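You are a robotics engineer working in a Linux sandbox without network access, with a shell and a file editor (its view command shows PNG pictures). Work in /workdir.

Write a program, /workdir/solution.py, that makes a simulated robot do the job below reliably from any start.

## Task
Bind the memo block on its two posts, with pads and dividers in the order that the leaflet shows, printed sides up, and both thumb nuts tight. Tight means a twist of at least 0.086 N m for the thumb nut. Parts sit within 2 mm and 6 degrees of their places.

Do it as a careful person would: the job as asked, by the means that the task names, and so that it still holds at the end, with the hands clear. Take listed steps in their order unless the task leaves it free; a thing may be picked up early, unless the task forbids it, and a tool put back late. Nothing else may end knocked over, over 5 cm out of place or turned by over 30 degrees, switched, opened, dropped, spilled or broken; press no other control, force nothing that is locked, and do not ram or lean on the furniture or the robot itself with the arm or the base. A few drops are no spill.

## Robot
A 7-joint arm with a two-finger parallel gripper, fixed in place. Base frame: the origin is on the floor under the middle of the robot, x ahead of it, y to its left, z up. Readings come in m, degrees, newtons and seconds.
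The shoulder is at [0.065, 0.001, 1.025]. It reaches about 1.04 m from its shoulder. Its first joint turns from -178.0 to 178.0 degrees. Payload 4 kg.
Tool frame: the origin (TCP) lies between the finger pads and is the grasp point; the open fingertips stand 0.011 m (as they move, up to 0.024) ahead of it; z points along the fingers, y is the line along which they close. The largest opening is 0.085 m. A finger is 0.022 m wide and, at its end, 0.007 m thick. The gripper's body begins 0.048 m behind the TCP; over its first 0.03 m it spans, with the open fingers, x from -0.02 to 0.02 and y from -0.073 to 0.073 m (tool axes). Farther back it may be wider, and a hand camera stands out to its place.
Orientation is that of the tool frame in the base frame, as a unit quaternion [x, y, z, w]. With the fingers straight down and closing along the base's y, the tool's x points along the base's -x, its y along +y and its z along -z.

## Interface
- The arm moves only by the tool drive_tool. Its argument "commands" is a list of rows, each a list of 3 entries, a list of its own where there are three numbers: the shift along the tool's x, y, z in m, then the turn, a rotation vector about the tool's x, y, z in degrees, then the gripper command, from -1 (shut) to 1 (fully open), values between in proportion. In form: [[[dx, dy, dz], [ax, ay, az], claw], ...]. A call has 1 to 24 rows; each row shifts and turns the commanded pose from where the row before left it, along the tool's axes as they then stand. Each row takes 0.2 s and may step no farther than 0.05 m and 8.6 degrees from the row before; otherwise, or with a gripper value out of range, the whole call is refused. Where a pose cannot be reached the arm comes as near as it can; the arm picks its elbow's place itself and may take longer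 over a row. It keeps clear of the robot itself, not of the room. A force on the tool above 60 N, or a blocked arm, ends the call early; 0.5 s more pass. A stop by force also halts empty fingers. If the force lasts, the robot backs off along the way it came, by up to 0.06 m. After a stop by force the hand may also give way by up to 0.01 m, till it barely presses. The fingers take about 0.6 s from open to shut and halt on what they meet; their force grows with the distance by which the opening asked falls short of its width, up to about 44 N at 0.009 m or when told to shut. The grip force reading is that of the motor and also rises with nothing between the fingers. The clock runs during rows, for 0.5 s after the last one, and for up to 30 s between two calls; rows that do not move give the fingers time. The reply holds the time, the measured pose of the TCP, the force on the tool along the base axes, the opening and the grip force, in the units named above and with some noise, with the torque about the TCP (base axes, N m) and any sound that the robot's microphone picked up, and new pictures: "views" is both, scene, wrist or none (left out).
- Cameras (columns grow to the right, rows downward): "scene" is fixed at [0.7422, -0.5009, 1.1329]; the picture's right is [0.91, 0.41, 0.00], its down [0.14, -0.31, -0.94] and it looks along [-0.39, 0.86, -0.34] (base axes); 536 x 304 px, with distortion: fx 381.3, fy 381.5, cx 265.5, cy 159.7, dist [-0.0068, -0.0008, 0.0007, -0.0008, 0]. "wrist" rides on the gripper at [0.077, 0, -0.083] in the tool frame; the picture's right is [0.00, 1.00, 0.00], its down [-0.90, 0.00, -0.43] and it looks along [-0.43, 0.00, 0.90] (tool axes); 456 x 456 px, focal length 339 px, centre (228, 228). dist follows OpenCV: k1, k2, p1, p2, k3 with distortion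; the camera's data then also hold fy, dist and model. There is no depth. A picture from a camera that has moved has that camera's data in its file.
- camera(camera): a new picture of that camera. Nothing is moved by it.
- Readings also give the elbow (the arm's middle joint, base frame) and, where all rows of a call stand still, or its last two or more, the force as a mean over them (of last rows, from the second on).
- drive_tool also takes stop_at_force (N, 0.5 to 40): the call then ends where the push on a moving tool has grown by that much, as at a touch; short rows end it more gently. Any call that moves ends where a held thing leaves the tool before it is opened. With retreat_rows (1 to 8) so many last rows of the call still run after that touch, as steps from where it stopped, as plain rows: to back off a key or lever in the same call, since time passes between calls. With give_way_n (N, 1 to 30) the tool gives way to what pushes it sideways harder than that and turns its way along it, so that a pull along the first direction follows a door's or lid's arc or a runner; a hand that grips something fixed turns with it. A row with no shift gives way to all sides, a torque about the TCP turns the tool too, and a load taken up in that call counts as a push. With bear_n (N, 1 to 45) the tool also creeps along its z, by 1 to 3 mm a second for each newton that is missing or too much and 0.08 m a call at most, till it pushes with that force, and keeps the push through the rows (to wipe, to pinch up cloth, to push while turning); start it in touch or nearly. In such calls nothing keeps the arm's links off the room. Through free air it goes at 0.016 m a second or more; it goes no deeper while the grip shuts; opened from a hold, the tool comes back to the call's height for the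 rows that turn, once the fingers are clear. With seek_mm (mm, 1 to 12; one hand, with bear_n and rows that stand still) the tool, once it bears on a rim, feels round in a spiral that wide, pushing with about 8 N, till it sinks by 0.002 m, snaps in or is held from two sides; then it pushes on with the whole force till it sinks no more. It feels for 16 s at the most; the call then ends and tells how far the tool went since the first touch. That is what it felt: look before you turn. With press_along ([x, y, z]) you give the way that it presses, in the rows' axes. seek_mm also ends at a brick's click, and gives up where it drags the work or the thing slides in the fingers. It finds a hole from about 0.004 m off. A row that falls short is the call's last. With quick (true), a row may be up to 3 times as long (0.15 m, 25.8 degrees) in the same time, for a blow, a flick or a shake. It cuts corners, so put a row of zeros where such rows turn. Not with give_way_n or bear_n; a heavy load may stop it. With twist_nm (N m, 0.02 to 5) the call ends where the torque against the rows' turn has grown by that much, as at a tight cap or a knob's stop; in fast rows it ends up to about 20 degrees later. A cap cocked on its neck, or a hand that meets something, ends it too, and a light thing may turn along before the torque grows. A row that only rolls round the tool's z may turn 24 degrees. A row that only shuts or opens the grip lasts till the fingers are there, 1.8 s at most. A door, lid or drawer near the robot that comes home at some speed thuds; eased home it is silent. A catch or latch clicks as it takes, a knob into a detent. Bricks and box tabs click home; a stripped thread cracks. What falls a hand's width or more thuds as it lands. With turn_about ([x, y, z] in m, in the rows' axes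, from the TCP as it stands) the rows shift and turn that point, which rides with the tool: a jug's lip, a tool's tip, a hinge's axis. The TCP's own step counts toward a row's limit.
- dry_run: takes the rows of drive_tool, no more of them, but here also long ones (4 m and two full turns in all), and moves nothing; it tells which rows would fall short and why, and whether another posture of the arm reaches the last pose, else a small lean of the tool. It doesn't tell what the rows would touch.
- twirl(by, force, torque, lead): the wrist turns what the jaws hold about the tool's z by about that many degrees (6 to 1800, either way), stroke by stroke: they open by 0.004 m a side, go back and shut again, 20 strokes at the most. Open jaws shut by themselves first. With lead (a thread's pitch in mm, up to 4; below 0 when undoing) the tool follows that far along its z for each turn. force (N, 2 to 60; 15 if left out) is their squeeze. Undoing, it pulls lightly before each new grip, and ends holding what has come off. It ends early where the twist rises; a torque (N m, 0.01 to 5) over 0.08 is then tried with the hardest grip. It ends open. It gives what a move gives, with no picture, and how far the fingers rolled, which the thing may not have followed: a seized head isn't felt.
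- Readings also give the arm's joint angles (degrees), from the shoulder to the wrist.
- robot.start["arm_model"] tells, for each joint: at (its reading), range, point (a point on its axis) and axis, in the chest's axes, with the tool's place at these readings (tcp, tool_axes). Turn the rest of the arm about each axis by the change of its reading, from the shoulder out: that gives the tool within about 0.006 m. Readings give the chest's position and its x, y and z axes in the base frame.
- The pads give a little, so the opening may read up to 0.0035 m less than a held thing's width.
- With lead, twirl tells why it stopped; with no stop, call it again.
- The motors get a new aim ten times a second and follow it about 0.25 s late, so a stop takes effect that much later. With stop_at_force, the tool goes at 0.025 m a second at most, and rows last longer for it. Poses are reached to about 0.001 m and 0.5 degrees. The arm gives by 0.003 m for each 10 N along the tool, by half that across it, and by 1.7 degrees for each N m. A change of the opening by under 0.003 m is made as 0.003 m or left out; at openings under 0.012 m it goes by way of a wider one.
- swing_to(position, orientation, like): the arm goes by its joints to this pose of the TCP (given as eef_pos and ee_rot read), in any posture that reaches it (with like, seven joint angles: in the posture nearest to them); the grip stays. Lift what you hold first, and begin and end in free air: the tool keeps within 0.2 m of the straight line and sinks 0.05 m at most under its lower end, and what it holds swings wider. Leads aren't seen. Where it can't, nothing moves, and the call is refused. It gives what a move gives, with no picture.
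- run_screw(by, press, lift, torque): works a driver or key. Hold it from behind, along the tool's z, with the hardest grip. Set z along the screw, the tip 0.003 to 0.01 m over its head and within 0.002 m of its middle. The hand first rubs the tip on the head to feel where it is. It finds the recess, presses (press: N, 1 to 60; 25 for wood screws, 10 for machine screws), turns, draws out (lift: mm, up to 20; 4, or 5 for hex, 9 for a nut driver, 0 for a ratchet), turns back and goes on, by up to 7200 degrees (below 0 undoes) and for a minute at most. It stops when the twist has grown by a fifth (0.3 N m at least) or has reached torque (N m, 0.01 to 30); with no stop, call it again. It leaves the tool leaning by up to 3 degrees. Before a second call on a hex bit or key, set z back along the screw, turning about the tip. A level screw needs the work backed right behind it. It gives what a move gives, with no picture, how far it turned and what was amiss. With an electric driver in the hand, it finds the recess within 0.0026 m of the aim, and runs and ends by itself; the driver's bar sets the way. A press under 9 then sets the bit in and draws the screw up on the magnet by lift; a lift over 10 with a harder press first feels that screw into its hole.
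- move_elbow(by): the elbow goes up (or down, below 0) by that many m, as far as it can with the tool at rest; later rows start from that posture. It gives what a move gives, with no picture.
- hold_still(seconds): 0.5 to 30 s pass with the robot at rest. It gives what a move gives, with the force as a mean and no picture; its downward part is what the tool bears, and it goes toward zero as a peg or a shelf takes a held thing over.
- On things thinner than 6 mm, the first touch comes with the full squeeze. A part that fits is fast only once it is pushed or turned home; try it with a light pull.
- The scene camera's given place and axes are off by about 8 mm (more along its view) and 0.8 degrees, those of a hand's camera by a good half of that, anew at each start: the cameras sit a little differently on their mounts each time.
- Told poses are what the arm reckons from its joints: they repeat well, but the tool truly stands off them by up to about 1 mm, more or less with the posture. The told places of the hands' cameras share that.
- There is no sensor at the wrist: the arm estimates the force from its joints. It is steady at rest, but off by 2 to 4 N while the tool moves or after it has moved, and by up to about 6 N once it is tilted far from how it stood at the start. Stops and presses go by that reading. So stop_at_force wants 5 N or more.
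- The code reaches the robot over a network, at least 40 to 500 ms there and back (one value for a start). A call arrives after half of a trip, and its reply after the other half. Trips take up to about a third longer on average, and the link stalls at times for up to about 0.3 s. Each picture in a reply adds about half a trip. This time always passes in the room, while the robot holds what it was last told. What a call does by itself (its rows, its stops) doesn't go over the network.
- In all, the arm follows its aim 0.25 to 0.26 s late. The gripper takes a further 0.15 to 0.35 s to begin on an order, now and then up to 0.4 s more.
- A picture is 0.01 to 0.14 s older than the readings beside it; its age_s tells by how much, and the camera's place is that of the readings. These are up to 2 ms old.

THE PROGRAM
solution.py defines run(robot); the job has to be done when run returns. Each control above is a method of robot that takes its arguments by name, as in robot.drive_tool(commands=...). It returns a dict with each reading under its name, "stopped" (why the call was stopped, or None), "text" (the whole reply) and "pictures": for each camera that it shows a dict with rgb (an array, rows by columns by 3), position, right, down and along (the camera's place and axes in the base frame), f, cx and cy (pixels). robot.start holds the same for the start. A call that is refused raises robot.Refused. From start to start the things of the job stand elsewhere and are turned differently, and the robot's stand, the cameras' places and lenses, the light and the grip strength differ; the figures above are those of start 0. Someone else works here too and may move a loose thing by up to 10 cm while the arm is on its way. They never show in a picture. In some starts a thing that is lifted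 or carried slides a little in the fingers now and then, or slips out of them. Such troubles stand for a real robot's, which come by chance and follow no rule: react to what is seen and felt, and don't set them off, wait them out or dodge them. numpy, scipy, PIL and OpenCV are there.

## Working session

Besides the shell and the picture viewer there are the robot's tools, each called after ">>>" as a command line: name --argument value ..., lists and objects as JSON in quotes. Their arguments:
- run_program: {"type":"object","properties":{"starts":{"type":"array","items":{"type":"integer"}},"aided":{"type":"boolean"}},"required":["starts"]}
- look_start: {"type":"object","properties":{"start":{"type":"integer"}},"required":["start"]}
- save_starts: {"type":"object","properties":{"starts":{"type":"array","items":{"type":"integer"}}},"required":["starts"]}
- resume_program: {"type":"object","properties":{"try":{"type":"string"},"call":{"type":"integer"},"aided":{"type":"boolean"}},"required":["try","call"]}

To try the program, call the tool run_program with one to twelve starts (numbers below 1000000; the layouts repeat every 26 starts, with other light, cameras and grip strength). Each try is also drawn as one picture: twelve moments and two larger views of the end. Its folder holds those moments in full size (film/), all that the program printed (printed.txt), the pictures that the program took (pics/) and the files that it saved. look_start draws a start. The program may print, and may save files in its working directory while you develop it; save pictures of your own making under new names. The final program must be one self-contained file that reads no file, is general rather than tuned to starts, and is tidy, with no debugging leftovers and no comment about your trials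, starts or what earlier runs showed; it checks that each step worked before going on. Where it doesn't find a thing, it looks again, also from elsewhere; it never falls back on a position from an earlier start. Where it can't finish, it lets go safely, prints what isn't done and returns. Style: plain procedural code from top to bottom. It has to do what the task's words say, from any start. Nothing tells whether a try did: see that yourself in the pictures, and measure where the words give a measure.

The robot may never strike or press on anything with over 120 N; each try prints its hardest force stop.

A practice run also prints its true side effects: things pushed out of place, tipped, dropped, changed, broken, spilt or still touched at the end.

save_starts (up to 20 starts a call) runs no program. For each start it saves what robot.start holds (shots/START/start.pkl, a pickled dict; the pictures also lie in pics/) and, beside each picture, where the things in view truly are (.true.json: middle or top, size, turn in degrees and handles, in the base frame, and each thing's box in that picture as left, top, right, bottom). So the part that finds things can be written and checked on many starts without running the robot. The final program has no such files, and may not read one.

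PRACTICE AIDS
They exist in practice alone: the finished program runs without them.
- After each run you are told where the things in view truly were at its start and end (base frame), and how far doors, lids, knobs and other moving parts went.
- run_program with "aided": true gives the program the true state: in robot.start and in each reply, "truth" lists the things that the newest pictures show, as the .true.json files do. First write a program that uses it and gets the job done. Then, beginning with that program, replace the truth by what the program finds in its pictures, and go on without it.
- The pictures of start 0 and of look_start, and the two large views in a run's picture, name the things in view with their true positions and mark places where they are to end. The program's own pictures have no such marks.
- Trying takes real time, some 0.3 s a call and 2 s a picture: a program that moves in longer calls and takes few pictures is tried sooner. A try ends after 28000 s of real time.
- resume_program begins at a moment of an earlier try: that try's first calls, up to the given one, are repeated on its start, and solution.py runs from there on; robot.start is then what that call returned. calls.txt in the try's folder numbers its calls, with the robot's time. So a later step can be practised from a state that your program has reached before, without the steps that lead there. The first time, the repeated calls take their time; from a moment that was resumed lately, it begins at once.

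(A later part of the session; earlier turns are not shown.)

```bash
cd /workdir && cat src/i_scene.py
```

```text
# ---------------------------------------------------------------- the scene

def table_bearing(picture):
    """The direction of the green table, from the scene camera's picture."""
    view = make_view(picture, FULL_GAP)
    red, blue, level = np.moveaxis(log_colours(view), 2, 0)
    points = grid((0.9, 0.9), 0.01) + TABLE_Z * UP
    green = sample(((red < -0.06) & (blue < -0.06) & (level > 3.5)).astype(np.float32), project(view, points)) > 0.5
    spots = points[green & (abs(np.linalg.norm(points[..., :2], axis=2) - 0.6) < 0.3)]
    return np.percentile(heading((spots - SHOULDER).T), [4, 96]).mean()


def find_leaflet(job, views, pairs):
    """The leaflet is the leaning plane with the most spots on it."""
    spots = np.vstack([places[abs(miss) < 1.5 * MM] for miss, places in (crossing(pair, job.mount) for pair in pairs)])
    spots = spots[spots[:, 2] > job.table_z + 0.04]
    if len(spots) < 15:
        return False
    threes = spots[np.random.default_rng(0).integers(len(spots), size=(400, 3))]
    normals = unit(np.cross(threes[:, 1] - threes[:, 0], threes[:, 2] - threes[:, 0]))
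    on_plane = abs(np.einsum('kij,kj->ki', spots - threes[:, :1], normals)) < 3 * MM
    spots = spots[on_plane[np.argmax(on_plane.sum(axis=1) * (abs(abs(normals[:, 2]) - 0.5) < 0.3))]]
    normal = np.linalg.svd(spots - spots.mean(axis=0), full_matrices=False)[2][2]
    normal *= np.sign(normal[2])
    across = unit(np.cross(UP, normal))
    plane, points = pose(spots.mean(axis=0), np.c_[across, np.cross(normal, across), normal]), grid((0.4, 0.32), 0.004)
    paper, seen = mosaic(views, apply(plane, points), [lambda v: odds_of(v, job.leaflet.colours)])
    score, T = search(job.leaflet, points, (paper - 0.3) * seen, -paper, yaws=[0])
    job.leaflet.pose, share = fit(job.leaflet, plane @ T, views, first_miss=0.012)
    return score > 0.1 and share > 0.4


def read_order(job, view):
    """The pads and dividers in the order of the leaflet's steps 2 to 10, each of which draws its part above the rest."""
    tints = log_colours(view)[..., :2].copy()
    paper = np.median(sample(tints, project(view, apply(job.leaflet.pose, grid((0.07, 0.006), 0.002) + [0.1, 0.135, 0]))), axis=(0, 1))
    drawn = []
    for cell in range(1, 10):
        patch = grid((0.02, 0.004), 0.001) + [0.0804 * (cell % 5 - 2) + 0.001, 0.081 - 0.0875 * (cell // 5), 0]
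        drawn.append(np.median(sample(tints, project(view, apply(job.leaflet.pose, patch))), axis=(0, 1)) - paper)
    names = [*PADS, *TAB_MIDDLES]
    known = np.array([np.subtract(COLOURS[name][2], COLOURS['white'][2])[:2] for name in names])
    misfit = np.linalg.norm(np.array(drawn)[:, None] - known, axis=2)
    return [names[k] for k in linear_sum_assignment(misfit ** 2)[1]]


def map_table(job, views):
    """Finds the green table and the two boards on it, and lays a grid over it and its surroundings."""
    points = grid((0.7, 0.7), 0.004) + SHOULDER * [1, 1, 0] + 0.55 * toward(job.bearing) + job.table_z * UP
    layers = [lambda v, c=c: odds_of(v, c) for c in ([LABELS.index('table')], [LABELS.index('grey')], SHEET_COLOURS)]
    green, grey, other, seen = mosaic(views, points, layers, [leaflet_box(job)])
    patches = cv2.morphologyEx((green > 0.6).astype(np.uint8), cv2.MORPH_OPEN, np.ones((3, 3)))
    count, numbers, stats, _ = cv2.connectedComponentsWithStats(patches)
    large = np.isin(numbers, [k for k in range(1, count) if stats[k, cv2.CC_STAT_AREA] > 300])
    spots, open_to_boards = [points[large]], seen & (cv2.distanceTransform((~large).astype(np.uint8), cv2.DIST_L2, 5) < 75)
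    job.boards = []
    for _ in range(2):
        board = make_thing('board', ['grey'], (0.286, 0.264, BOARD_HEIGHT))
        score, T = search(board, points + BOARD_HEIGHT * UP, (1.5 * grey + other - 0.5) * open_to_boards, 0.3 * green - grey)
        ways = [fit(board, T @ pose(np.zeros(3), turn('z', yaw)), views, [leaflet_box(job)], LEVEL, 0.012) for yaw in (0, 90)]
        board.pose, share = max(ways, key=lambda entry: entry[1])
        if score > 0.3 and share > 0.25:
            job.boards.append(board)
            spots.append(box_of(board, board.pose))
            open_to_boards &= (abs(apply(inverse(board.pose), points)[..., :2]) > board.half).any(axis=2)
    outline = cv2.convexHull(np.vstack(spots)[:, :2].astype(np.float32))[:, 0]
    middle, half = (outline.max(axis=0) + outline.min(axis=0)) / 2, np.ptp(outline, axis=0) / 2 + 0.1
    job.points = grid(np.ceil(half / 0.002) * 0.002, 0.002) + [*middle, 0]
    job.on_table = cv2.fillConvexPoly(np.zeros(job.points.shape[:2], np.uint8),
                                      ((outline - job.points[0, 0, :2]) / 0.002).astype(np.int32), 1)
    job.inland = cv2.distanceTransform(job.on_table, cv2.DIST_L2, 5) * np.float32(0.002)
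    beside = cv2.distanceTransform(1 - job.on_table, cv2.DIST_L2, 5) < 50
    job.near_table = np.maximum(job.on_table, 0.4 * beside).astype(np.float32)


def stack_height(job):
    return sum(part.thick for part in job.stack)


def free_posts(job):
    return [x for x in (-POST_X, POST_X) if x not in job.nuts_on]


def leaflet_box(job):
    return apply(job.leaflet.pose, corners_of((-0.216, -0.156, -0.03), (0.216, 0.156, 0.004)))


def post_boxes(job):
    """Boxes around the posts and the nuts that are on them."""
    sizes = [(x, 0.014, 0.015) if x in job.nuts_on else (x, 0.0035, 0.001) for x in (-POST_X, POST_X)]
    return [apply(job.base.pose, corners_of((x - half, POST_Y - half, stack_height(job)), (x + half, POST_Y + half, POST_TOP + above)))
            for x, half, above in sizes]


def stack_boxes(job):
    box = corners_of((-0.062, -0.026, 0), (0.062, 0.03, stack_height(job) + MM))
    return post_boxes(job) + [apply(job.base.pose, box)] * bool(job.stack)


def scan(job, thing, views, height, hiders, near=None):
    """Where on the table the views show the thing best, as a score and a level pose. Other parts may cover some of it."""
    points, allowed = job.points + height * UP, job.near_table
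    if near is not None:
        allowed = allowed * (np.linalg.norm((points - near)[..., :2], axis=2) < 0.13 + thing.half[0])
    others = [c for c in SHEET_COLOURS if c not in thing.colours]
    own, other, seen = mosaic(views, points, [lambda v: odds_of(v, thing.colours), lambda v: odds_of(v, others)], hiders)
    spots = cv2.erode(((own > 0.4) & (allowed > 0)).astype(np.uint8), np.ones((2, 2)))
    if spots.sum() < 20:
        return 0.0, None
    left, top, width, length = cv2.boundingRect(spots)
    area = np.s_[max(top - 40, 0):top + length + 40, max(left - 40, 0):left + width + 40]
    face = (1.5 * own + 0.65 * other - 0.5) * seen * allowed
    return search(thing, points[area], face[area], -2 * (own * job.near_table)[area])


def scan_again(job, thing, views, hiders):
    """Scans for a loose thing near its old pose, or all over the table if it has none."""
    if thing.pose is None:
        return scan(job, thing, views, job.table_z + 0.014, hiders)
    return scan(job, thing, views, thing.pose[2, 3], hiders, thing.pose[:3, 3])


def right_way_round(thing, T, views, hiders):
    """The pose or its half turn, whichever has the holes, and the tab if there is one, where they show."""
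    if not len(thing.holes):
        return T
    return max((T, half_turned(T)), key=lambda way: hole_evidence(thing, way, views, hiders)
               + (0 if thing.tab is None else 0.4 * tab_share(thing, way, thing.tab, views, hiders)))


def at_level(T, view, level):
    """The pose, moved along the view's line of sight to this height."""
    sight = T[:3, 3] - view.camera[:3, 3]
    return shifted(T, sight * (level - T[2, 3]) / sight[2])


def settle_pose(thing, T, views, hiders, slack):
    """Fits a thing from a rough pose."""
    T = fit(thing, T, views, hiders, slack, 0.004 if thing.name == 'nut' else 0.008, with_bores=False)[0]
    return fit(thing, right_way_round(thing, T, views, hiders), views, hiders, slack, 0.004)


def laid_flat(job, thing, T, views, hiders):
    """A thing that seems to lie about flat on the table, a board or its rails, or a part on the stack, lies exactly so."""
    heights = [0, BOARD_HEIGHT, BOARD_HEIGHT + RAIL_HEIGHT] + [BASE_HEIGHT + stack_height(job)] * (thing.name != 'nut')
    levels = job.table_z + np.array(heights) + thing.thick
    level = levels[np.argmin(abs(levels - T[2, 3]))]
    if angle_between(T[:3, 2], UP) > 3 or abs(max(T[2, 3], levels[0]) - level) > 1.5 * MM:
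        return T
    flat = at_level(pose(T[:3, 3], turn('z', heading(T[:3, 0]))), views[-1], level)
    flat, share = fit(thing, flat, views, hiders, LEVEL, 0.003)
    return flat if T[2, 3] < levels[0] or share > fit(thing, T, views, hiders, FIXED, 0)[1] - 0.05 else T


def in_sight(thing, T, views, hiders=()):
    """The share of the thing's face that the views reach."""
    return mosaic(views, apply(T, grid(thing.half, thing.half[1] / 4)), [], hiders)[0].mean()


def on_base(job, T):
    return np.linalg.norm((T - job.base.pose)[:2, 3]) < 0.12 and T[2, 3] > job.base.pose[2, 3] + MM


def on_post(job, T):
    return any(np.linalg.norm((apply(job.base.pose, (x, POST_Y, 0)) - T[:3, 3])[:2]) < 0.006 for x in (-POST_X, POST_X))


def within_bounds(job, T):
    """Whether a loose part's middle can be there: neither high in the air nor inside the base."""
    x, y, z = apply(inverse(job.base.pose), T[:3, 3])
    return z < POST_TOP + 0.03 and (z > -0.005 or abs(x) > job.base.half[0] or abs(y) > job.base.half[1])


def look_alikes(job, thing):
    """Boxes around what could be mistaken for the thing: the leaflet, things that share a colour with it, and the glossy base."""
    rivals = {'strip': ('yellow', 'cover', 'white', 'nut'), 'nut': ('yellow', 'orange', 'cover', 'white', 'strip', 'nut')}
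    boxes = [box_of(other, other.pose) for other in job.loose
             if other is not thing and other.pose is not None and other.name in rivals.get(thing.name, ())]
    boxes = [leaflet_box(job)] + [box + 0.003 * unit(box - box.mean(axis=0)) for box in boxes]
    if thing.pose is not None and on_base(job, thing.pose):
        return boxes + post_boxes(job)
    return boxes + [box_of(job.base, job.base.pose), *stack_boxes(job)] * (thing.pose is not None or bool(thing.shades))


def slack_for(thing, slack):
    """The narrow strip shows too little of its roll for a fit to go by, and a nut too little of its tilt."""
    return {'strip': (*slack[:3], 0.002, *slack[4:]), 'nut': UPRIGHT}.get(thing.name, slack)


def bears_marks(part, T, views, hiders):
    """Whether the views show what tells the part from others: the white divider's tab, the cover's flowers, or else its colour."""
    if part.name == 'white':
        return max(tab_share(part, T, way * part.tab, views, hiders) for way in (1, -1)) > 0.4
    if part.name == 'cover':
        return is_flowered(T, views, hiders)
    return face_share(part, T, views, part.colours, hiders) > 0.5


def may_be(job, part, T, views, hiders):
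    """Whether it can be this part that lies there. In strong light any sheet may look white, so where another one is known to lie,
    or a close look has ruled the part out, its marks have to show."""
    if face_share(part, T, views, part.colours, hiders, 0.95) < 0.08 or part.name == 'white' and is_flowered(T, views, hiders):
        return False
    others = [other.pose for other in job.loose if other is not part and other.pose is not None and other.name not in ('nut', 'strip')]
    others += [job.base.pose] if job.stack and on_base(job, T) else []
    taken = [other for other in others if part.name in ('white', 'cover') and abs(other[:3, 0] @ T[:3, 0]) > 0.97] + part.ruled_out
    return all(np.linalg.norm((other - T)[:2, 3]) > 0.025 for other in taken) or bears_marks(part, T, views, hiders)


def is_mistaken(thing, views):
    """Whether close views of an uncovered thing show that it is another sheet than it was taken for."""
    if thing.name not in PADS:
        return thing.name == 'white' and not bears_marks(thing, thing.pose, views, ())
    own, *others = (face_share(thing, thing.pose, views[-1:], [LABELS.index(colour)]) for colour in (thing.name, *PADS))
    return max(others) > 2 * own + 0.1


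def check_face(thing, view):
    """Finds out from a close view of an uncovered sheet which of its faces is up."""
    if thing.tab is not None:
        as_thought, mirrored = (tab_share(thing, thing.pose, way * thing.tab, [view], ()) for way in (1, -1))
        turned = mirrored > 0.6 and as_thought < 0.2
    elif thing.name in PADS:
        turned = thing.upside_down == (lines_on(thing.pose, view) > 0.03)
    else:
        flowers = flowers_on(thing.pose, [view], ()) if thing.name == 'cover' else []
        turned = len(flowers) > 1 and thing.upside_down == any(flowers)
    if turned:
        turn_face(thing)


def may_be_hidden(part, T, views, hiders):
    """Whether a part that lies there, partly under others or washed out by the light, would explain what the views show."""
    own, covered, washed = (face_share(part, T, views, colours, hiders, 0.95)
                            for colours in (part.colours[:1], [*part.colours, *SHEET_COLOURS], [*part.colours, LABELS.index('glare')]))
    return 0.1 < own < 0.7 and covered > 0.85 or part.name in PADS and washed > 0.8


def locate_on_block(job, nut, view):
    """Where a nut stands on the stack, or None. It has the colours of the cover and the strip, so its round edge has to tell."""
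    hidden, shifts = [box for x, box in zip((-POST_X, POST_X), post_boxes(job)) if x in job.nuts_on], grid((0.066, 0.034), MM)
    level = pose((*job.base.pose[:2, 3], nut.pose[2, 3]), job.base.pose[:3, :3])
    scores = outline_scores(view, level, nut.rim, shifts, clear_of(view, hidden))
    peaks = scores == cv2.dilate(scores, np.ones((7, 7)))
    starts = [nut.pose] + [level @ pose(shift) for shift in shifts[peaks][np.argsort(-scores[peaks])[:8]]]
    T, share = max((fit(nut, start, [view], hidden, UPRIGHT, 0.002) for start in starts), key=lambda entry: entry[1])
    return T if share > 0.8 and in_sight(nut, T, [view], hidden) > 0.6 else None


def locate_nut(job, nut, views):
    """Where the views show a loose nut. Only a steep view tells well whether it lies on its side."""
    old, hidden = nut.pose, look_alikes(job, nut)
    if old is not None and on_base(job, old):
        return locate_on_block(job, nut, views[-1]) if in_sight(nut, old, views[-1:]) > 0.9 else old
    score, T = scan_again(job, nut, views, hidden)
    if score < 0.4:
        return None if old is not None and in_sight(nut, old, views, hidden) > 0.98 else old
    seen, unmoved = in_sight(nut, T, views, hidden), old is not None and np.linalg.norm((old - T)[:2, 3]) < 0.02
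    if seen < (0.5 if old is None else 0.98):
        return old
    slant, view = min(((angle_between(view.camera[:3, 3] - T[:3, 3], UP) + 90 * (1 - in_sight(nut, T, [view], hidden)), view)
                       for view in views), key=lambda entry: entry[0])
    if slant < 22 or not unmoved:
        wheel = side_pose(nut, np.array([*T[:2, 3], job.table_z + 0.015]), view, hidden)
        nut.on_side = wheel is not None
        if nut.on_side:
            return wheel
    T, share = max((settle_pose(nut, start, views, hidden, UPRIGHT) for start in [T] + [old] * bool(unmoved)), key=lambda entry: entry[1])
    upright = not nut.on_side and share > (0.5 if seen > 0.98 else 0.7) and 0.004 < T[2, 3] - job.table_z < 0.1
    return laid_flat(job, nut, T, views, hidden) if upright else old


def locate_part(job, part, views):
    """Where the views show a loose part. Other furniture is pale too, so the white divider and the cover have to show their holes
    or most of their outline; a place where their marks show comes first."""
    old, hidden, unmarked, pale = part.pose, look_alikes(job, part), [], part.name in ('white', 'cover')
    expected = old is not None and in_sight(part, old, views, hidden) > 0.6
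    for _ in range(8 if pale else 4):
        score, T = scan_again(job, part, views, hidden)
        if score < (0.12 if expected or old is None else 0.55):
            break
        seen, unmoved = in_sight(part, T, views, hidden), old is not None and np.linalg.norm((old - T)[:2, 3]) < 0.02
        if seen < 0.75 and unmoved:
            return old
        plain = face_share(part, T, views, part.colours, hidden) * seen > (0.45 if part.name == 'cover' else 0.65)
        starts = [T] + [old] * bool(unmoved) + [at_level(T, views[-1], job.table_z + 0.008)] * bool(T[2, 3] > job.table_z + 0.022)
        T, share = max((settle_pose(part, start, views, hidden, slack_for(part, FREE if plain else NEARLY_LEVEL)) for start in starts),
                       key=lambda entry: entry[1])
        shaped = share > (0.7 if pale and hole_evidence(part, T, views, hidden) < 0.1 else 0.2)
        if shaped and within_bounds(job, T) and may_be(job, part, T, views, hidden):
            unmarked.append(laid_flat(job, part, T, views, hidden))
            if unmoved or not pale or bears_marks(part, T, views, hidden):
                return unmarked[-1]
        hidden.append(box_of(part, T))
    if unmarked and (expected or old is None):
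        return unmarked[0]
    return None if expected and not may_be_hidden(part, old, views, look_alikes(job, part)) else old


def locate_on_edge(job, sheet, views):
    """Where the views show a sheet that stands steeply on one edge, if that explains them better than its pose so far."""
    hidden, known = [leaflet_box(job)], [] if sheet.pose is None else [sheet.pose]
    best = max([0.7] + [fit(sheet, T, views, hidden, FIXED, 0)[1] + 0.05 for T in known]), sheet.pose
    for start in [T for view in views for T in poses_by_corners(sheet, view, hidden)] if best[0] < 0.85 else []:
        if 0.05 < start[2, 2] < 0.87 and abs(start[2, 3] - job.base.pose[2, 3]) < 0.07:
            T, share = settle_pose(sheet, start, views, hidden, FREE)
            foot = box_of(sheet, T)[:, 2].min() - job.table_z
            stands = 0.05 < T[2, 2] < 0.87 and -0.006 < foot < BASE_HEIGHT + stack_height(job) + 0.006 and within_bounds(job, T)
            if share > best[0] and stands and bears_marks(sheet, T, views, hidden):
                best = share, T
    return best[1]


def exact_pose(job, thing, earlier, views):
    """The pose of a loose thing from two close views. One view tells a nut's height only roughly, so its earlier pose is tried too."""
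    hidden, is_nut = look_alikes(job, thing), thing.name == 'nut'
    starts, slack = ([thing.pose, earlier], FREE) if is_nut else ([thing.pose], slack_for(thing, FREE))
    T = max((fit(thing, start, views, hidden, slack, 0.003) for start in starts), key=lambda entry: entry[1])[0]
    if is_nut and angle_between(T[:3, 2], UP) < 7:
        T = fit(thing, pose(T[:3, 3]), views, hidden, UPRIGHT, 0.003)[0]
    return laid_flat(job, thing, T, views, hidden)


def glimpse(job, thing, views):
    """Where a bit of the thing's colours peeps out, or else where it was last seen."""
    points = job.points + (job.table_z + 0.014) * UP
    own = mosaic(views, points, [lambda v: odds_of(v, thing.colours[:1])], look_alikes(job, thing))[0]
    own = cv2.GaussianBlur(own * job.on_table, (0, 0), 2)
    return points.reshape(-1, 3)[np.argmax(own)] if own.max() > 0.4 else thing.last_seen


def refresh(job, views):
    """Brings the poses of the loose things up to date. A pose holds if the views don't reach there; with None the thing has gone."""
    for thing in job.loose:
        thing.pose = (locate_nut if thing.name == 'nut' else locate_part)(job, thing, views)
        if thing.name not in ('nut', 'strip'):
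            thing.pose = locate_on_edge(job, thing, views)
        if thing.pose is not None:
            thing.last_seen = thing.pose[:3, 3]
        elif len(views) > 1:
            thing.last_seen = glimpse(job, thing, views)


def top_of_block(job):
    """The topmost sheet of the stack, or else the base, and its place in the base's axes."""
    sheets = [part for part in job.stack if part.name != 'strip']
    return (sheets[-1], pose((0, POST_Y - HOLE_Y, sum(part.thick for part in sheets)))) if sheets else (job.base, np.eye(4))


def find_base(job, views, hiders=()):
    """Looks for the base in the views: by the topmost sheet on it, or else by its own outline and its posts."""
    hiders, (top, place) = [leaflet_box(job), *hiders], top_of_block(job)
    hiders += [box_of(board, board.pose) for board in job.boards if top is job.base]
    score, T = scan(job, top, views, job.table_z + BASE_HEIGHT + place[2, 3], hiders)
    if score < 0.3:
        return False
    T, share = settle_pose(top, T, views, hiders, LEVEL)
    posts = np.array([[(x, POST_Y, z) for z in np.linspace(0.015, POST_TOP, 12)] for x in (-POST_X, POST_X)])
    brass = [lambda view: odds_of(view, [LABELS.index(c) for c in ('brass', 'yellow', 'orange')])]
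    T = max((T, half_turned(T)), key=lambda way: way[:3, 0] @ job.base.pose[:3, 0] if job.stack
            else mosaic(views, apply(way, posts), brass, hiders)[0].mean())
    job.base.pose = T @ inverse(place) if share > 0.4 else job.base.pose
    return share > 0.4


def refit_base(job, view, hiders):
    """Tells whether the block stands about where it was thought to, and if so makes its pose exact by the free posts."""
    top, place = top_of_block(job)
    T, share = fit(top, job.base.pose @ place, [view], [*hiders, *post_boxes(job)], LEVEL, 0.004, with_bores=False)
    rough, shifts, clear = T @ inverse(place), grid((0.002, 0.002), 0.0001), clear_of(view, hiders)
    if share < 0.5:
        rough, share = fit(job.base, job.base.pose, [view], [*hiders, *stack_boxes(job)], LEVEL, 0.004)
    if share < 0.5 or np.linalg.norm(box_of(job.base, rough) - box_of(job.base, job.base.pose), axis=1).max() > 0.006:
        return False
    scores, length = [], min(POST_TOP - stack_height(job), 0.02)
    for tip in (rough @ pose((x, POST_Y, POST_TOP)) for x in free_posts(job)):
        near, around = (outline_scores(view, tip, post_outline(view, tip, length), spread * shifts, clear) for spread in (1, 4.5))
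        if near.max() < 1.5 * np.median(around):
            return False
        scores.append(near - np.sum((shifts / 0.003) ** 2, axis=2))
    column = np.argmax(sum(score.max(axis=0) for score in scores))
    found = [shifts[np.argmax(score[:, column]), column] for score in scores]
    twist = (found[-1][1] - found[0][1]) / (2 * POST_X)
    job.base.pose = rough @ pose(np.mean(found, axis=0) + (POST_Y * twist, 0, 0), turn('z', np.degrees(twist)))
    return True
```

```bash
cd /workdir && cat src/a_head.py src/b_things.py && sed -n 60,215p src/h_find.py
```

```text
"""Binds the memo block: stacks its parts on the two posts and tightens both thumb nuts."""
from types import SimpleNamespace as Record

import cv2
import numpy as np
from scipy.optimize import least_squares, linear_sum_assignment
from scipy.spatial.transform import Rotation

MM = 0.001
UP = np.array([0.0, 0.0, 1.0])
TABLE_Z = 0.74

# The arm and its hand, in the tool's axes where they belong to the tool.
SHOULDER = np.array([0.06, 0.0, 1.025])
UPPER_ARM, FOREARM, WRIST_TO_TCP = 0.4208, 0.3143, 0.3095
WRIST_RANGE = (0.285, 0.722)
MAX_ROLL, MIN_BEND = 160.0, 7.0
FULL_GAP = 0.085
TIP_BY_GAP = np.array([[0, 12, 25, 42, 51, 55, 68, 85], [23.9, 24.0, 23.7, 22.2, 20.8, 20.1, 16.8, 10.8]]) * MM
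FINGERTIP_EDGES = np.array([[(-6, 0, 0), (6, 0, 0)], [(9.5, 0.5, -1.2), (9.5, 3, -1.2)], [(-11, 0, -7), (-11, 0, -20)]]) * MM
CAMERA_AT = np.array([0.077, 0.0, -0.0833])
CAMERA_AXES = Rotation.from_euler('xyz', [-25.48, 0, 90], degrees=True).as_matrix()
MOUNT_PLAY = 4.0

# How things are handled.
OPEN_BY = 0.01
SQUEEZE_BY = 0.0065
HOVER, CARRY_HEIGHT, LONGEST_PUSH = 0.006, 0.024, 0.06
STEEPEST_GRASP, TOPPLE, NUT_TIPPING = 42.0, 112.0, (-20.0, 60.0)
NUT_TWIST = 0.17
THREAD_LEAD, FULL_TURNS = 0.8, 5.7

# Colours from shade to full light, as log(red / green), log(blue / green) and log(green), less those of the table.
COLOURS = {
    'table': [(0.07, -0.13, -1.5), (0.02, -0.04, -0.6), (0.0, 0.0, -0.1), (0.0, 0.0, 0.3)],
    'grey': [(0.22, 0.1, -2.2), (0.17, 0.17, -1.1), (0.15, 0.19, -0.6), (0.15, 0.2, -0.2)],
    'white': [(0.22, 0.07, -0.5), (0.18, 0.12, 0.1), (0.17, 0.15, 0.4), (0.17, 0.15, 0.7)],
    'wood': [(0.45, -0.08, -1.9), (0.42, -0.05, -1.2), (0.38, -0.02, -0.8), (0.33, 0.02, -0.55)],
    'blue': [(0.06, 0.25, -1.3), (0.0, 0.31, -0.8), (-0.04, 0.35, -0.1), (-0.04, 0.35, 0.45)],
    'green': [(0.03, -0.29, -1.2), (-0.01, -0.21, -0.6), (-0.04, -0.15, 0.0), (-0.03, -0.11, 0.5)],
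    'yellow': [(0.38, -0.63, -1.1), (0.33, -0.54, -0.5), (0.25, -0.41, 0.2), (0.23, -0.37, 0.65)],
    'orange': [(0.63, -0.4, -1.3), (0.54, -0.3, -0.6), (0.45, -0.23, 0.1), (0.42, -0.21, 0.45)],
    'pink': [(0.6, 0.16, -1.3), (0.54, 0.23, -0.6), (0.45, 0.27, 0.1), (0.42, 0.27, 0.4)],
    'purple': [(0.55, 0.6, -1.8), (0.49, 0.63, -1.2), (0.43, 0.67, -0.6), (0.41, 0.65, 0.0)],
    'teal': [(-0.5, 0.0, -1.5), (-0.53, 0.05, -0.9), (-0.59, 0.14, -0.1), (-0.55, 0.14, 0.3)],
    'red': [(1.28, 0.02, -2.4), (1.2, 0.05, -1.8), (1.06, 0.15, -1.2), (0.99, 0.18, -0.4)],
    'cream': [(0.33, -0.1, -1.0), (0.28, -0.06, -0.4), (0.22, 0.02, 0.1), (0.2, 0.03, 0.6)],
    'brass': [(0.45, -0.8, -1.9), (0.42, -0.72, -0.9), (0.34, -0.55, 0.05), (0.17, -0.1, 0.5)],
}
LABELS = list(COLOURS) + ['glare']
BRASSY = ('brass', 'yellow', 'glare')
PALE = ('white', 'cream', 'wood', 'grey', 'glare')
WASHED_OUT = ('glare', 'cream', 'yellow')
PADS = ('blue', 'green', 'yellow', 'orange', 'pink')
TAB_MIDDLES = {'white': -0.042, 'red': -0.014, 'teal': 0.014, 'purple': 0.042}
POST_X, POST_Y, POST_TOP = 0.036, 0.019, 0.0405
HOLE_Y = 0.017
RULED_LINES = 0.00625 - 0.00682 * np.arange(5)
BASE_HEIGHT, BOARD_HEIGHT, RAIL_HEIGHT = 0.026, 0.006, 0.007
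RAILS = [(x, y) for x in (-0.123, -0.027, 0.027, 0.123) for y in (-0.092, 0.0, 0.092)]
SLOTS = [(-0.075, 0.0), (-0.075, 0.092), (0.075, -0.092), (0.075, 0.0)]
PINS = [(-0.105, -0.092), (-0.045, -0.092), (0.045, 0.092), (0.105, 0.092)]
SHEET_COLOURS = [LABELS.index(c) for c in (*PADS, *TAB_MIDDLES, 'cream', 'brass')]

# How far a fit may move a thing, along and about its own axes.
FREE = (0.02, 0.02, 0.02, 0.4, 0.4, 0.4)
NEARLY_LEVEL = (0.02, 0.02, 0.0005, 0.006, 0.006, 0.4)
LEVEL = (0.02, 0.02, 0.00003, 0.0002, 0.0002, 0.4)
UNCALIBRATED = (0.02, 0.02, 0.02, 0.003, 0.003, 0.1)
UPRIGHT = (0.02, 0.02, 0.02, 0.0002, 0.0002, 0.0002)
IN_FINGERS = (0.02, 0.001, 0.02, 0.002, 0.4, 0.01)
SAGGING = (0.0003, 0.0003, 0.02, 0.0002, 0.0002, 0.0002)
FIXED = (1e-7,) * 6
    score = peak * slope[:, 6:-6] * (0.1 + inner) * (1.25 - outer) / (1 + (offsets[6:-6] / reach) ** 2)
    rows, at = np.arange(len(points)), np.argmax(score, axis=1)
    before, middle, after = (slope[rows, at + 6 + k] for k in (-1, 0, 1))
    offset = offsets[at + 6] + 0.25 * (before - after) / np.minimum(before - 2 * middle + after, -1e-6)
    visible = sample(clear, lines[:, [0, len(offsets) // 2, -1]]).min(axis=1) > 0.99
    good = visible & (score[rows, at] > 3) & (inner[rows, at] > 0.2)
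    side = np.abs(np.sum((pixels - top) * across, axis=1))
    weight = np.minimum(score[rows, at] / 12, 1) / (1 + np.minimum(side, 2))
    target = np.sum(pixels * across, axis=1) + offset
    return Record(view=view, points=points[good], across=across[good], target=target[good], weight=weight[good],
                  visible=visible.sum())


def fit(thing, T, views, hiders=(), slack=FREE, first_miss=0.008, with_bores=True):
    """Moves a pose till the thing's outline lies on the edges in the views; slack is how far it may be off, in its own axes.
    Gives the pose and the share of the outline in sight that lies on edges."""
    looks = [(view, np.maximum(odds_of(view, thing.colours), 0.4 * odds_of(view, thing.shades)), clear_of(view, hiders))
             for view in views]
    step, share = np.zeros(6), 0.0
    for miss in (first_miss, first_miss / 2, first_miss / 4, 0, 0):
        matches = []
        for view, own, clear in looks:
            reach = np.clip(round(miss * view.f / np.linalg.norm(view.camera[:3, 3] - T[:3, 3])), 2, 30)
            matches.append(edge_matches(thing, nudged(T, step), view, own, clear, reach, with_bores and miss < 0.003))

        def errors(step):
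            moved = nudged(T, step)
            return [np.sum(project(m.view, apply(moved, m.points)) * m.across, axis=1) - m.target for m in matches]

        weights = np.concatenate([m.weight for m in matches])
        if len(weights) < 8:
            return T, 0.0
        for _ in range(4):
            error = np.concatenate(errors(step))
            slopes = np.array([np.concatenate(errors(step + d)) - error for d in np.eye(6) * 1e-5]).T / 1e-5
            trust = weights ** 2 / (1 + (error / (0.5 + 250 * miss)) ** 2)
            prior = np.diag(1 / np.square(slack))
            step = step - np.linalg.solve(slopes.T @ (trust[:, None] * slopes) + prior, slopes.T @ (trust * error) + prior @ step)
        share = np.sum(abs(np.concatenate(errors(step))) < 1.2) / max(sum(m.visible for m in matches), len(thing.rim) / 3)
    return nudged(T, step), float(share)


def poses_by_corners(part, view, hiders):
    """The poses, at any tilt, that put the sheet's corners on those of a patch of its colours in the view."""
    shows = (odds_of(view, part.colours) * clear_of(view, hiders) > 0.5).astype(np.uint8)
    patches = cv2.findContours(cv2.morphologyEx(shows, cv2.MORPH_OPEN, np.ones((3, 3))), cv2.RETR_EXTERNAL, cv2.CHAIN_APPROX_SIMPLE)[0]
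    corners, poses = np.array([(-1, -1, 0), (1, -1, 0), (1, 1, 0), (-1, 1, 0)]) * [*part.half, 0], []
    for hull in (cv2.convexHull(patch, clockwise=True)[:, 0] for patch in patches if cv2.contourArea(patch) > 200):
        while len(hull) > 4:
            before, after = np.roll(hull, 1, axis=0) - hull, np.roll(hull, -1, axis=0) - hull
            hull = np.delete(hull, np.argmin(abs(before[:, 0] * after[:, 1] - before[:, 1] * after[:, 0])), axis=0)
        for first in range(2 * (len(hull) == 4)):
            sights = (np.roll(hull, first, axis=0) - view.centre) / view.f
            _, turns, shifts, misses = cv2.solvePnPGeneric(corners, sights, np.eye(3), None, flags=cv2.SOLVEPNP_IPPE)
            poses += [nudged(view.camera, np.r_[shift, turned].ravel()) for turned, shift, miss in zip(turns, shifts, misses) if miss < 0.03]
    return poses


def half_turned(T):
    return T @ pose(np.zeros(3), turn('z', 180))


def tab_share(thing, T, middle, views, hiders):
    """How much of a tab with its middle there would be of the thing's colours."""
    tab = grid((0.009, 0.002), 0.002) + [middle, -thing.half[1] - 0.005, 0]
    return mosaic(views, apply(T, tab), [lambda v: odds_of(v, thing.colours)], hiders)[0].mean()


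def hole_evidence(thing, T, views, hiders=()):
    """How clearly the holes show where this pose has them."""
    spots = np.array([np.vstack([hole + round_rim((0, 0), radius, 12, 1)[:, :3] for radius in (0.001, 0.006)]) for hole in thing.holes])
    level, own, seen = mosaic(views, apply(T, spots), [lambda v: np.log(v.rgb.sum(axis=2) + 20),
                                                       lambda v: odds_of(v, thing.colours + thing.shades)], hiders)
    contrast = np.abs(np.median(level[:, 12:], axis=1) - level[:, :12].mean(axis=1)).clip(0, 0.4)
    return np.sum(contrast * own[:, 12:].mean(axis=1) * seen.all(axis=1))


def face_share(thing, T, views, colours, hiders=(), extent=0.72):
    """The share of the thing's face in sight that has these colours."""
    shows, seen = mosaic(views, apply(T, grid(thing.half * extent, thing.half[1] / 8)), [lambda v: odds_of(v, colours)], hiders)
    return float(shows[seen].mean()) if seen.mean() > 0.1 else 0.0


def flowers_on(T, views, hiders):
    """For each third of a sheet that is in sight: whether it is speckled with colours, as the cover's printed side is."""
    layers = [lambda view, k=k: log_colours(view)[..., k].copy() for k in (0, 1)]
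    *tints, seen = mosaic(views, apply(T, grid((0.056, 0.022), MM)), layers, hiders)
    speckle = np.hypot(*(cv2.GaussianBlur(tint, (0, 0), 1) - cv2.GaussianBlur(tint, (0, 0), 3) for tint in tints))
    seen = cv2.erode(seen.astype(np.uint8), np.ones((13, 13))) > 0
    least = 0.0024 / min(np.linalg.norm(view.camera[:3, 3] - T[:3, 3]) for view in views)
    return [np.percentile(third[shown], 70) > least for third, shown in zip(np.array_split(speckle, 3, 1), np.array_split(seen, 3, 1))
            if shown.mean() > 0.4]


def is_flowered(T, views, hiders):
    flowers = flowers_on(T, views, hiders)
    return len(flowers) > 1 and all(flowers)


def lines_on(T, view):
    """How much darker than the paper a pad is where its ruled lines would be."""
    points = grid((0.052, 0.024), 0.0004)
    level, seen = mosaic([view], apply(T, points), [lambda v: np.log(v.rgb + 10).sum(axis=2)])
    dip, seen = (level[:-8] + level[8:]) / 2 - level[4:-4], seen[:-8] & seen[8:]
    profile = np.sum(dip.clip(-0.5, 0.5) * seen, axis=1) / np.maximum(seen.sum(axis=1), 1)
    return max(np.median(np.interp(way * RULED_LINES + shift, points[4:-4, 0, 1], profile))
               for way in (-1, 1) for shift in np.linspace(-0.0012, 0.0012, 13))


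def bore_contrast(T, view):
    """How much darker than all its surroundings the darkest spot about the middle of a nut's top is, as a ratio."""
    ring = round_rim((0, 0), 0.0045, 12, 1)[:, :3]
    spots = grid((0.004, 0.004), 0.0005).reshape(-1, 1, 3) + np.vstack([0.4 * ring, ring])
    level = sample(view.rgb[..., 1].copy(), project(view, apply(T, spots))) + 5
    return np.max(np.percentile(level[:, 12:], 20, axis=1) / level[:, :12].mean(axis=1))


def nut_patch(axes, sight):
    """The patch that a nut with these axes covers on the level plane through its middle, in steps of half a millimetre."""
    patch = np.zeros((81, 81), np.float32)
    for radius, ends in ((0.011, (0.005, -0.005)), (0.006, (0, -0.008))):
        solid = np.vstack([round_rim((0, 0), radius, 24, 1)[:, :3] + end * UP for end in ends]) @ axes.T
        flat = (solid - solid[:, 2:] * sight / sight[2])[:, :2]
        cv2.fillConvexPoly(patch, cv2.convexHull(np.round(flat / 0.0005 + 40).astype(np.int32)), 1)
    return patch


def side_pose(nut, middle, view, hiders):
    """If the nut near this point lies on its side like a wheel: a level pose with x along its axis. Otherwise None."""
    points, found = grid((0.03, 0.03), 0.0005) + middle, []
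    own = cv2.morphologyEx(mosaic([view], points, [lambda v: odds_of(v, nut.colours)], hiders)[0], cv2.MORPH_CLOSE, np.ones((9, 9)))
    for axes in [np.eye(3)] + [turn('z', yaw) @ turn('y', 90) for yaw in range(0, 360, 10)]:
        patch = nut_patch(axes, middle - view.camera[:3, 3])
        inside, around = (cv2.filter2D(own, -1, area, borderType=cv2.BORDER_CONSTANT)
                          for area in (patch, cv2.dilate(patch, np.ones((17, 17)))))
        overlap = inside / (patch.sum() + around - inside)
        found.append((overlap.max(), pose(points.reshape(-1, 3)[np.argmax(overlap)], turn('z', heading(axes[:, 2])))))
    overlap, T = max(found[1:], key=lambda entry: entry[0])
    return T if overlap > max(0.6, found[0][0] + 0.08) else None


def outline_scores(view, T, outline, shifts, clear):
    """How well an outline (points and their normals) lies on edges in the view, for each shift from the pose T."""
    points, normals = outline[:, :3], outline[:, 3:]
    along = unit(project(view, apply(T, points + np.cross(UP, normals) * MM)) - project(view, apply(T, points)))
    pixels, across = project(view, apply(T, points + shifts.reshape(-1, 1, 3))), 0.7 * along[:, ::-1] * [-1, 1]
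    slope = np.linalg.norm(sample(view.rgb, pixels + across) - sample(view.rgb, pixels - across), axis=2)
    return np.mean(np.sqrt(slope) * sample(clear, pixels), axis=1).reshape(shifts.shape[:2])


def post_outline(view, tip, length):
    """The outline that the upper end of a post has in the view, in the axes of its tip."""
    away = heading(apply(inverse(tip), view.camera[:3, 3])) + 180
    spots = [(0.0017, 0, angle) for angle in range(0, 360, 45)] + [(0.0025, 0.001, away + angle) for angle in range(-80, 81, 10)]
    spots += [(0.0025, down, away + angle) for angle in (-90, 90) for down in np.linspace(0.001, length - 0.001, 10)]
    return np.array([(*(radius * toward(angle) - down * UP), *toward(angle)) for radius, down, angle in spots])
```

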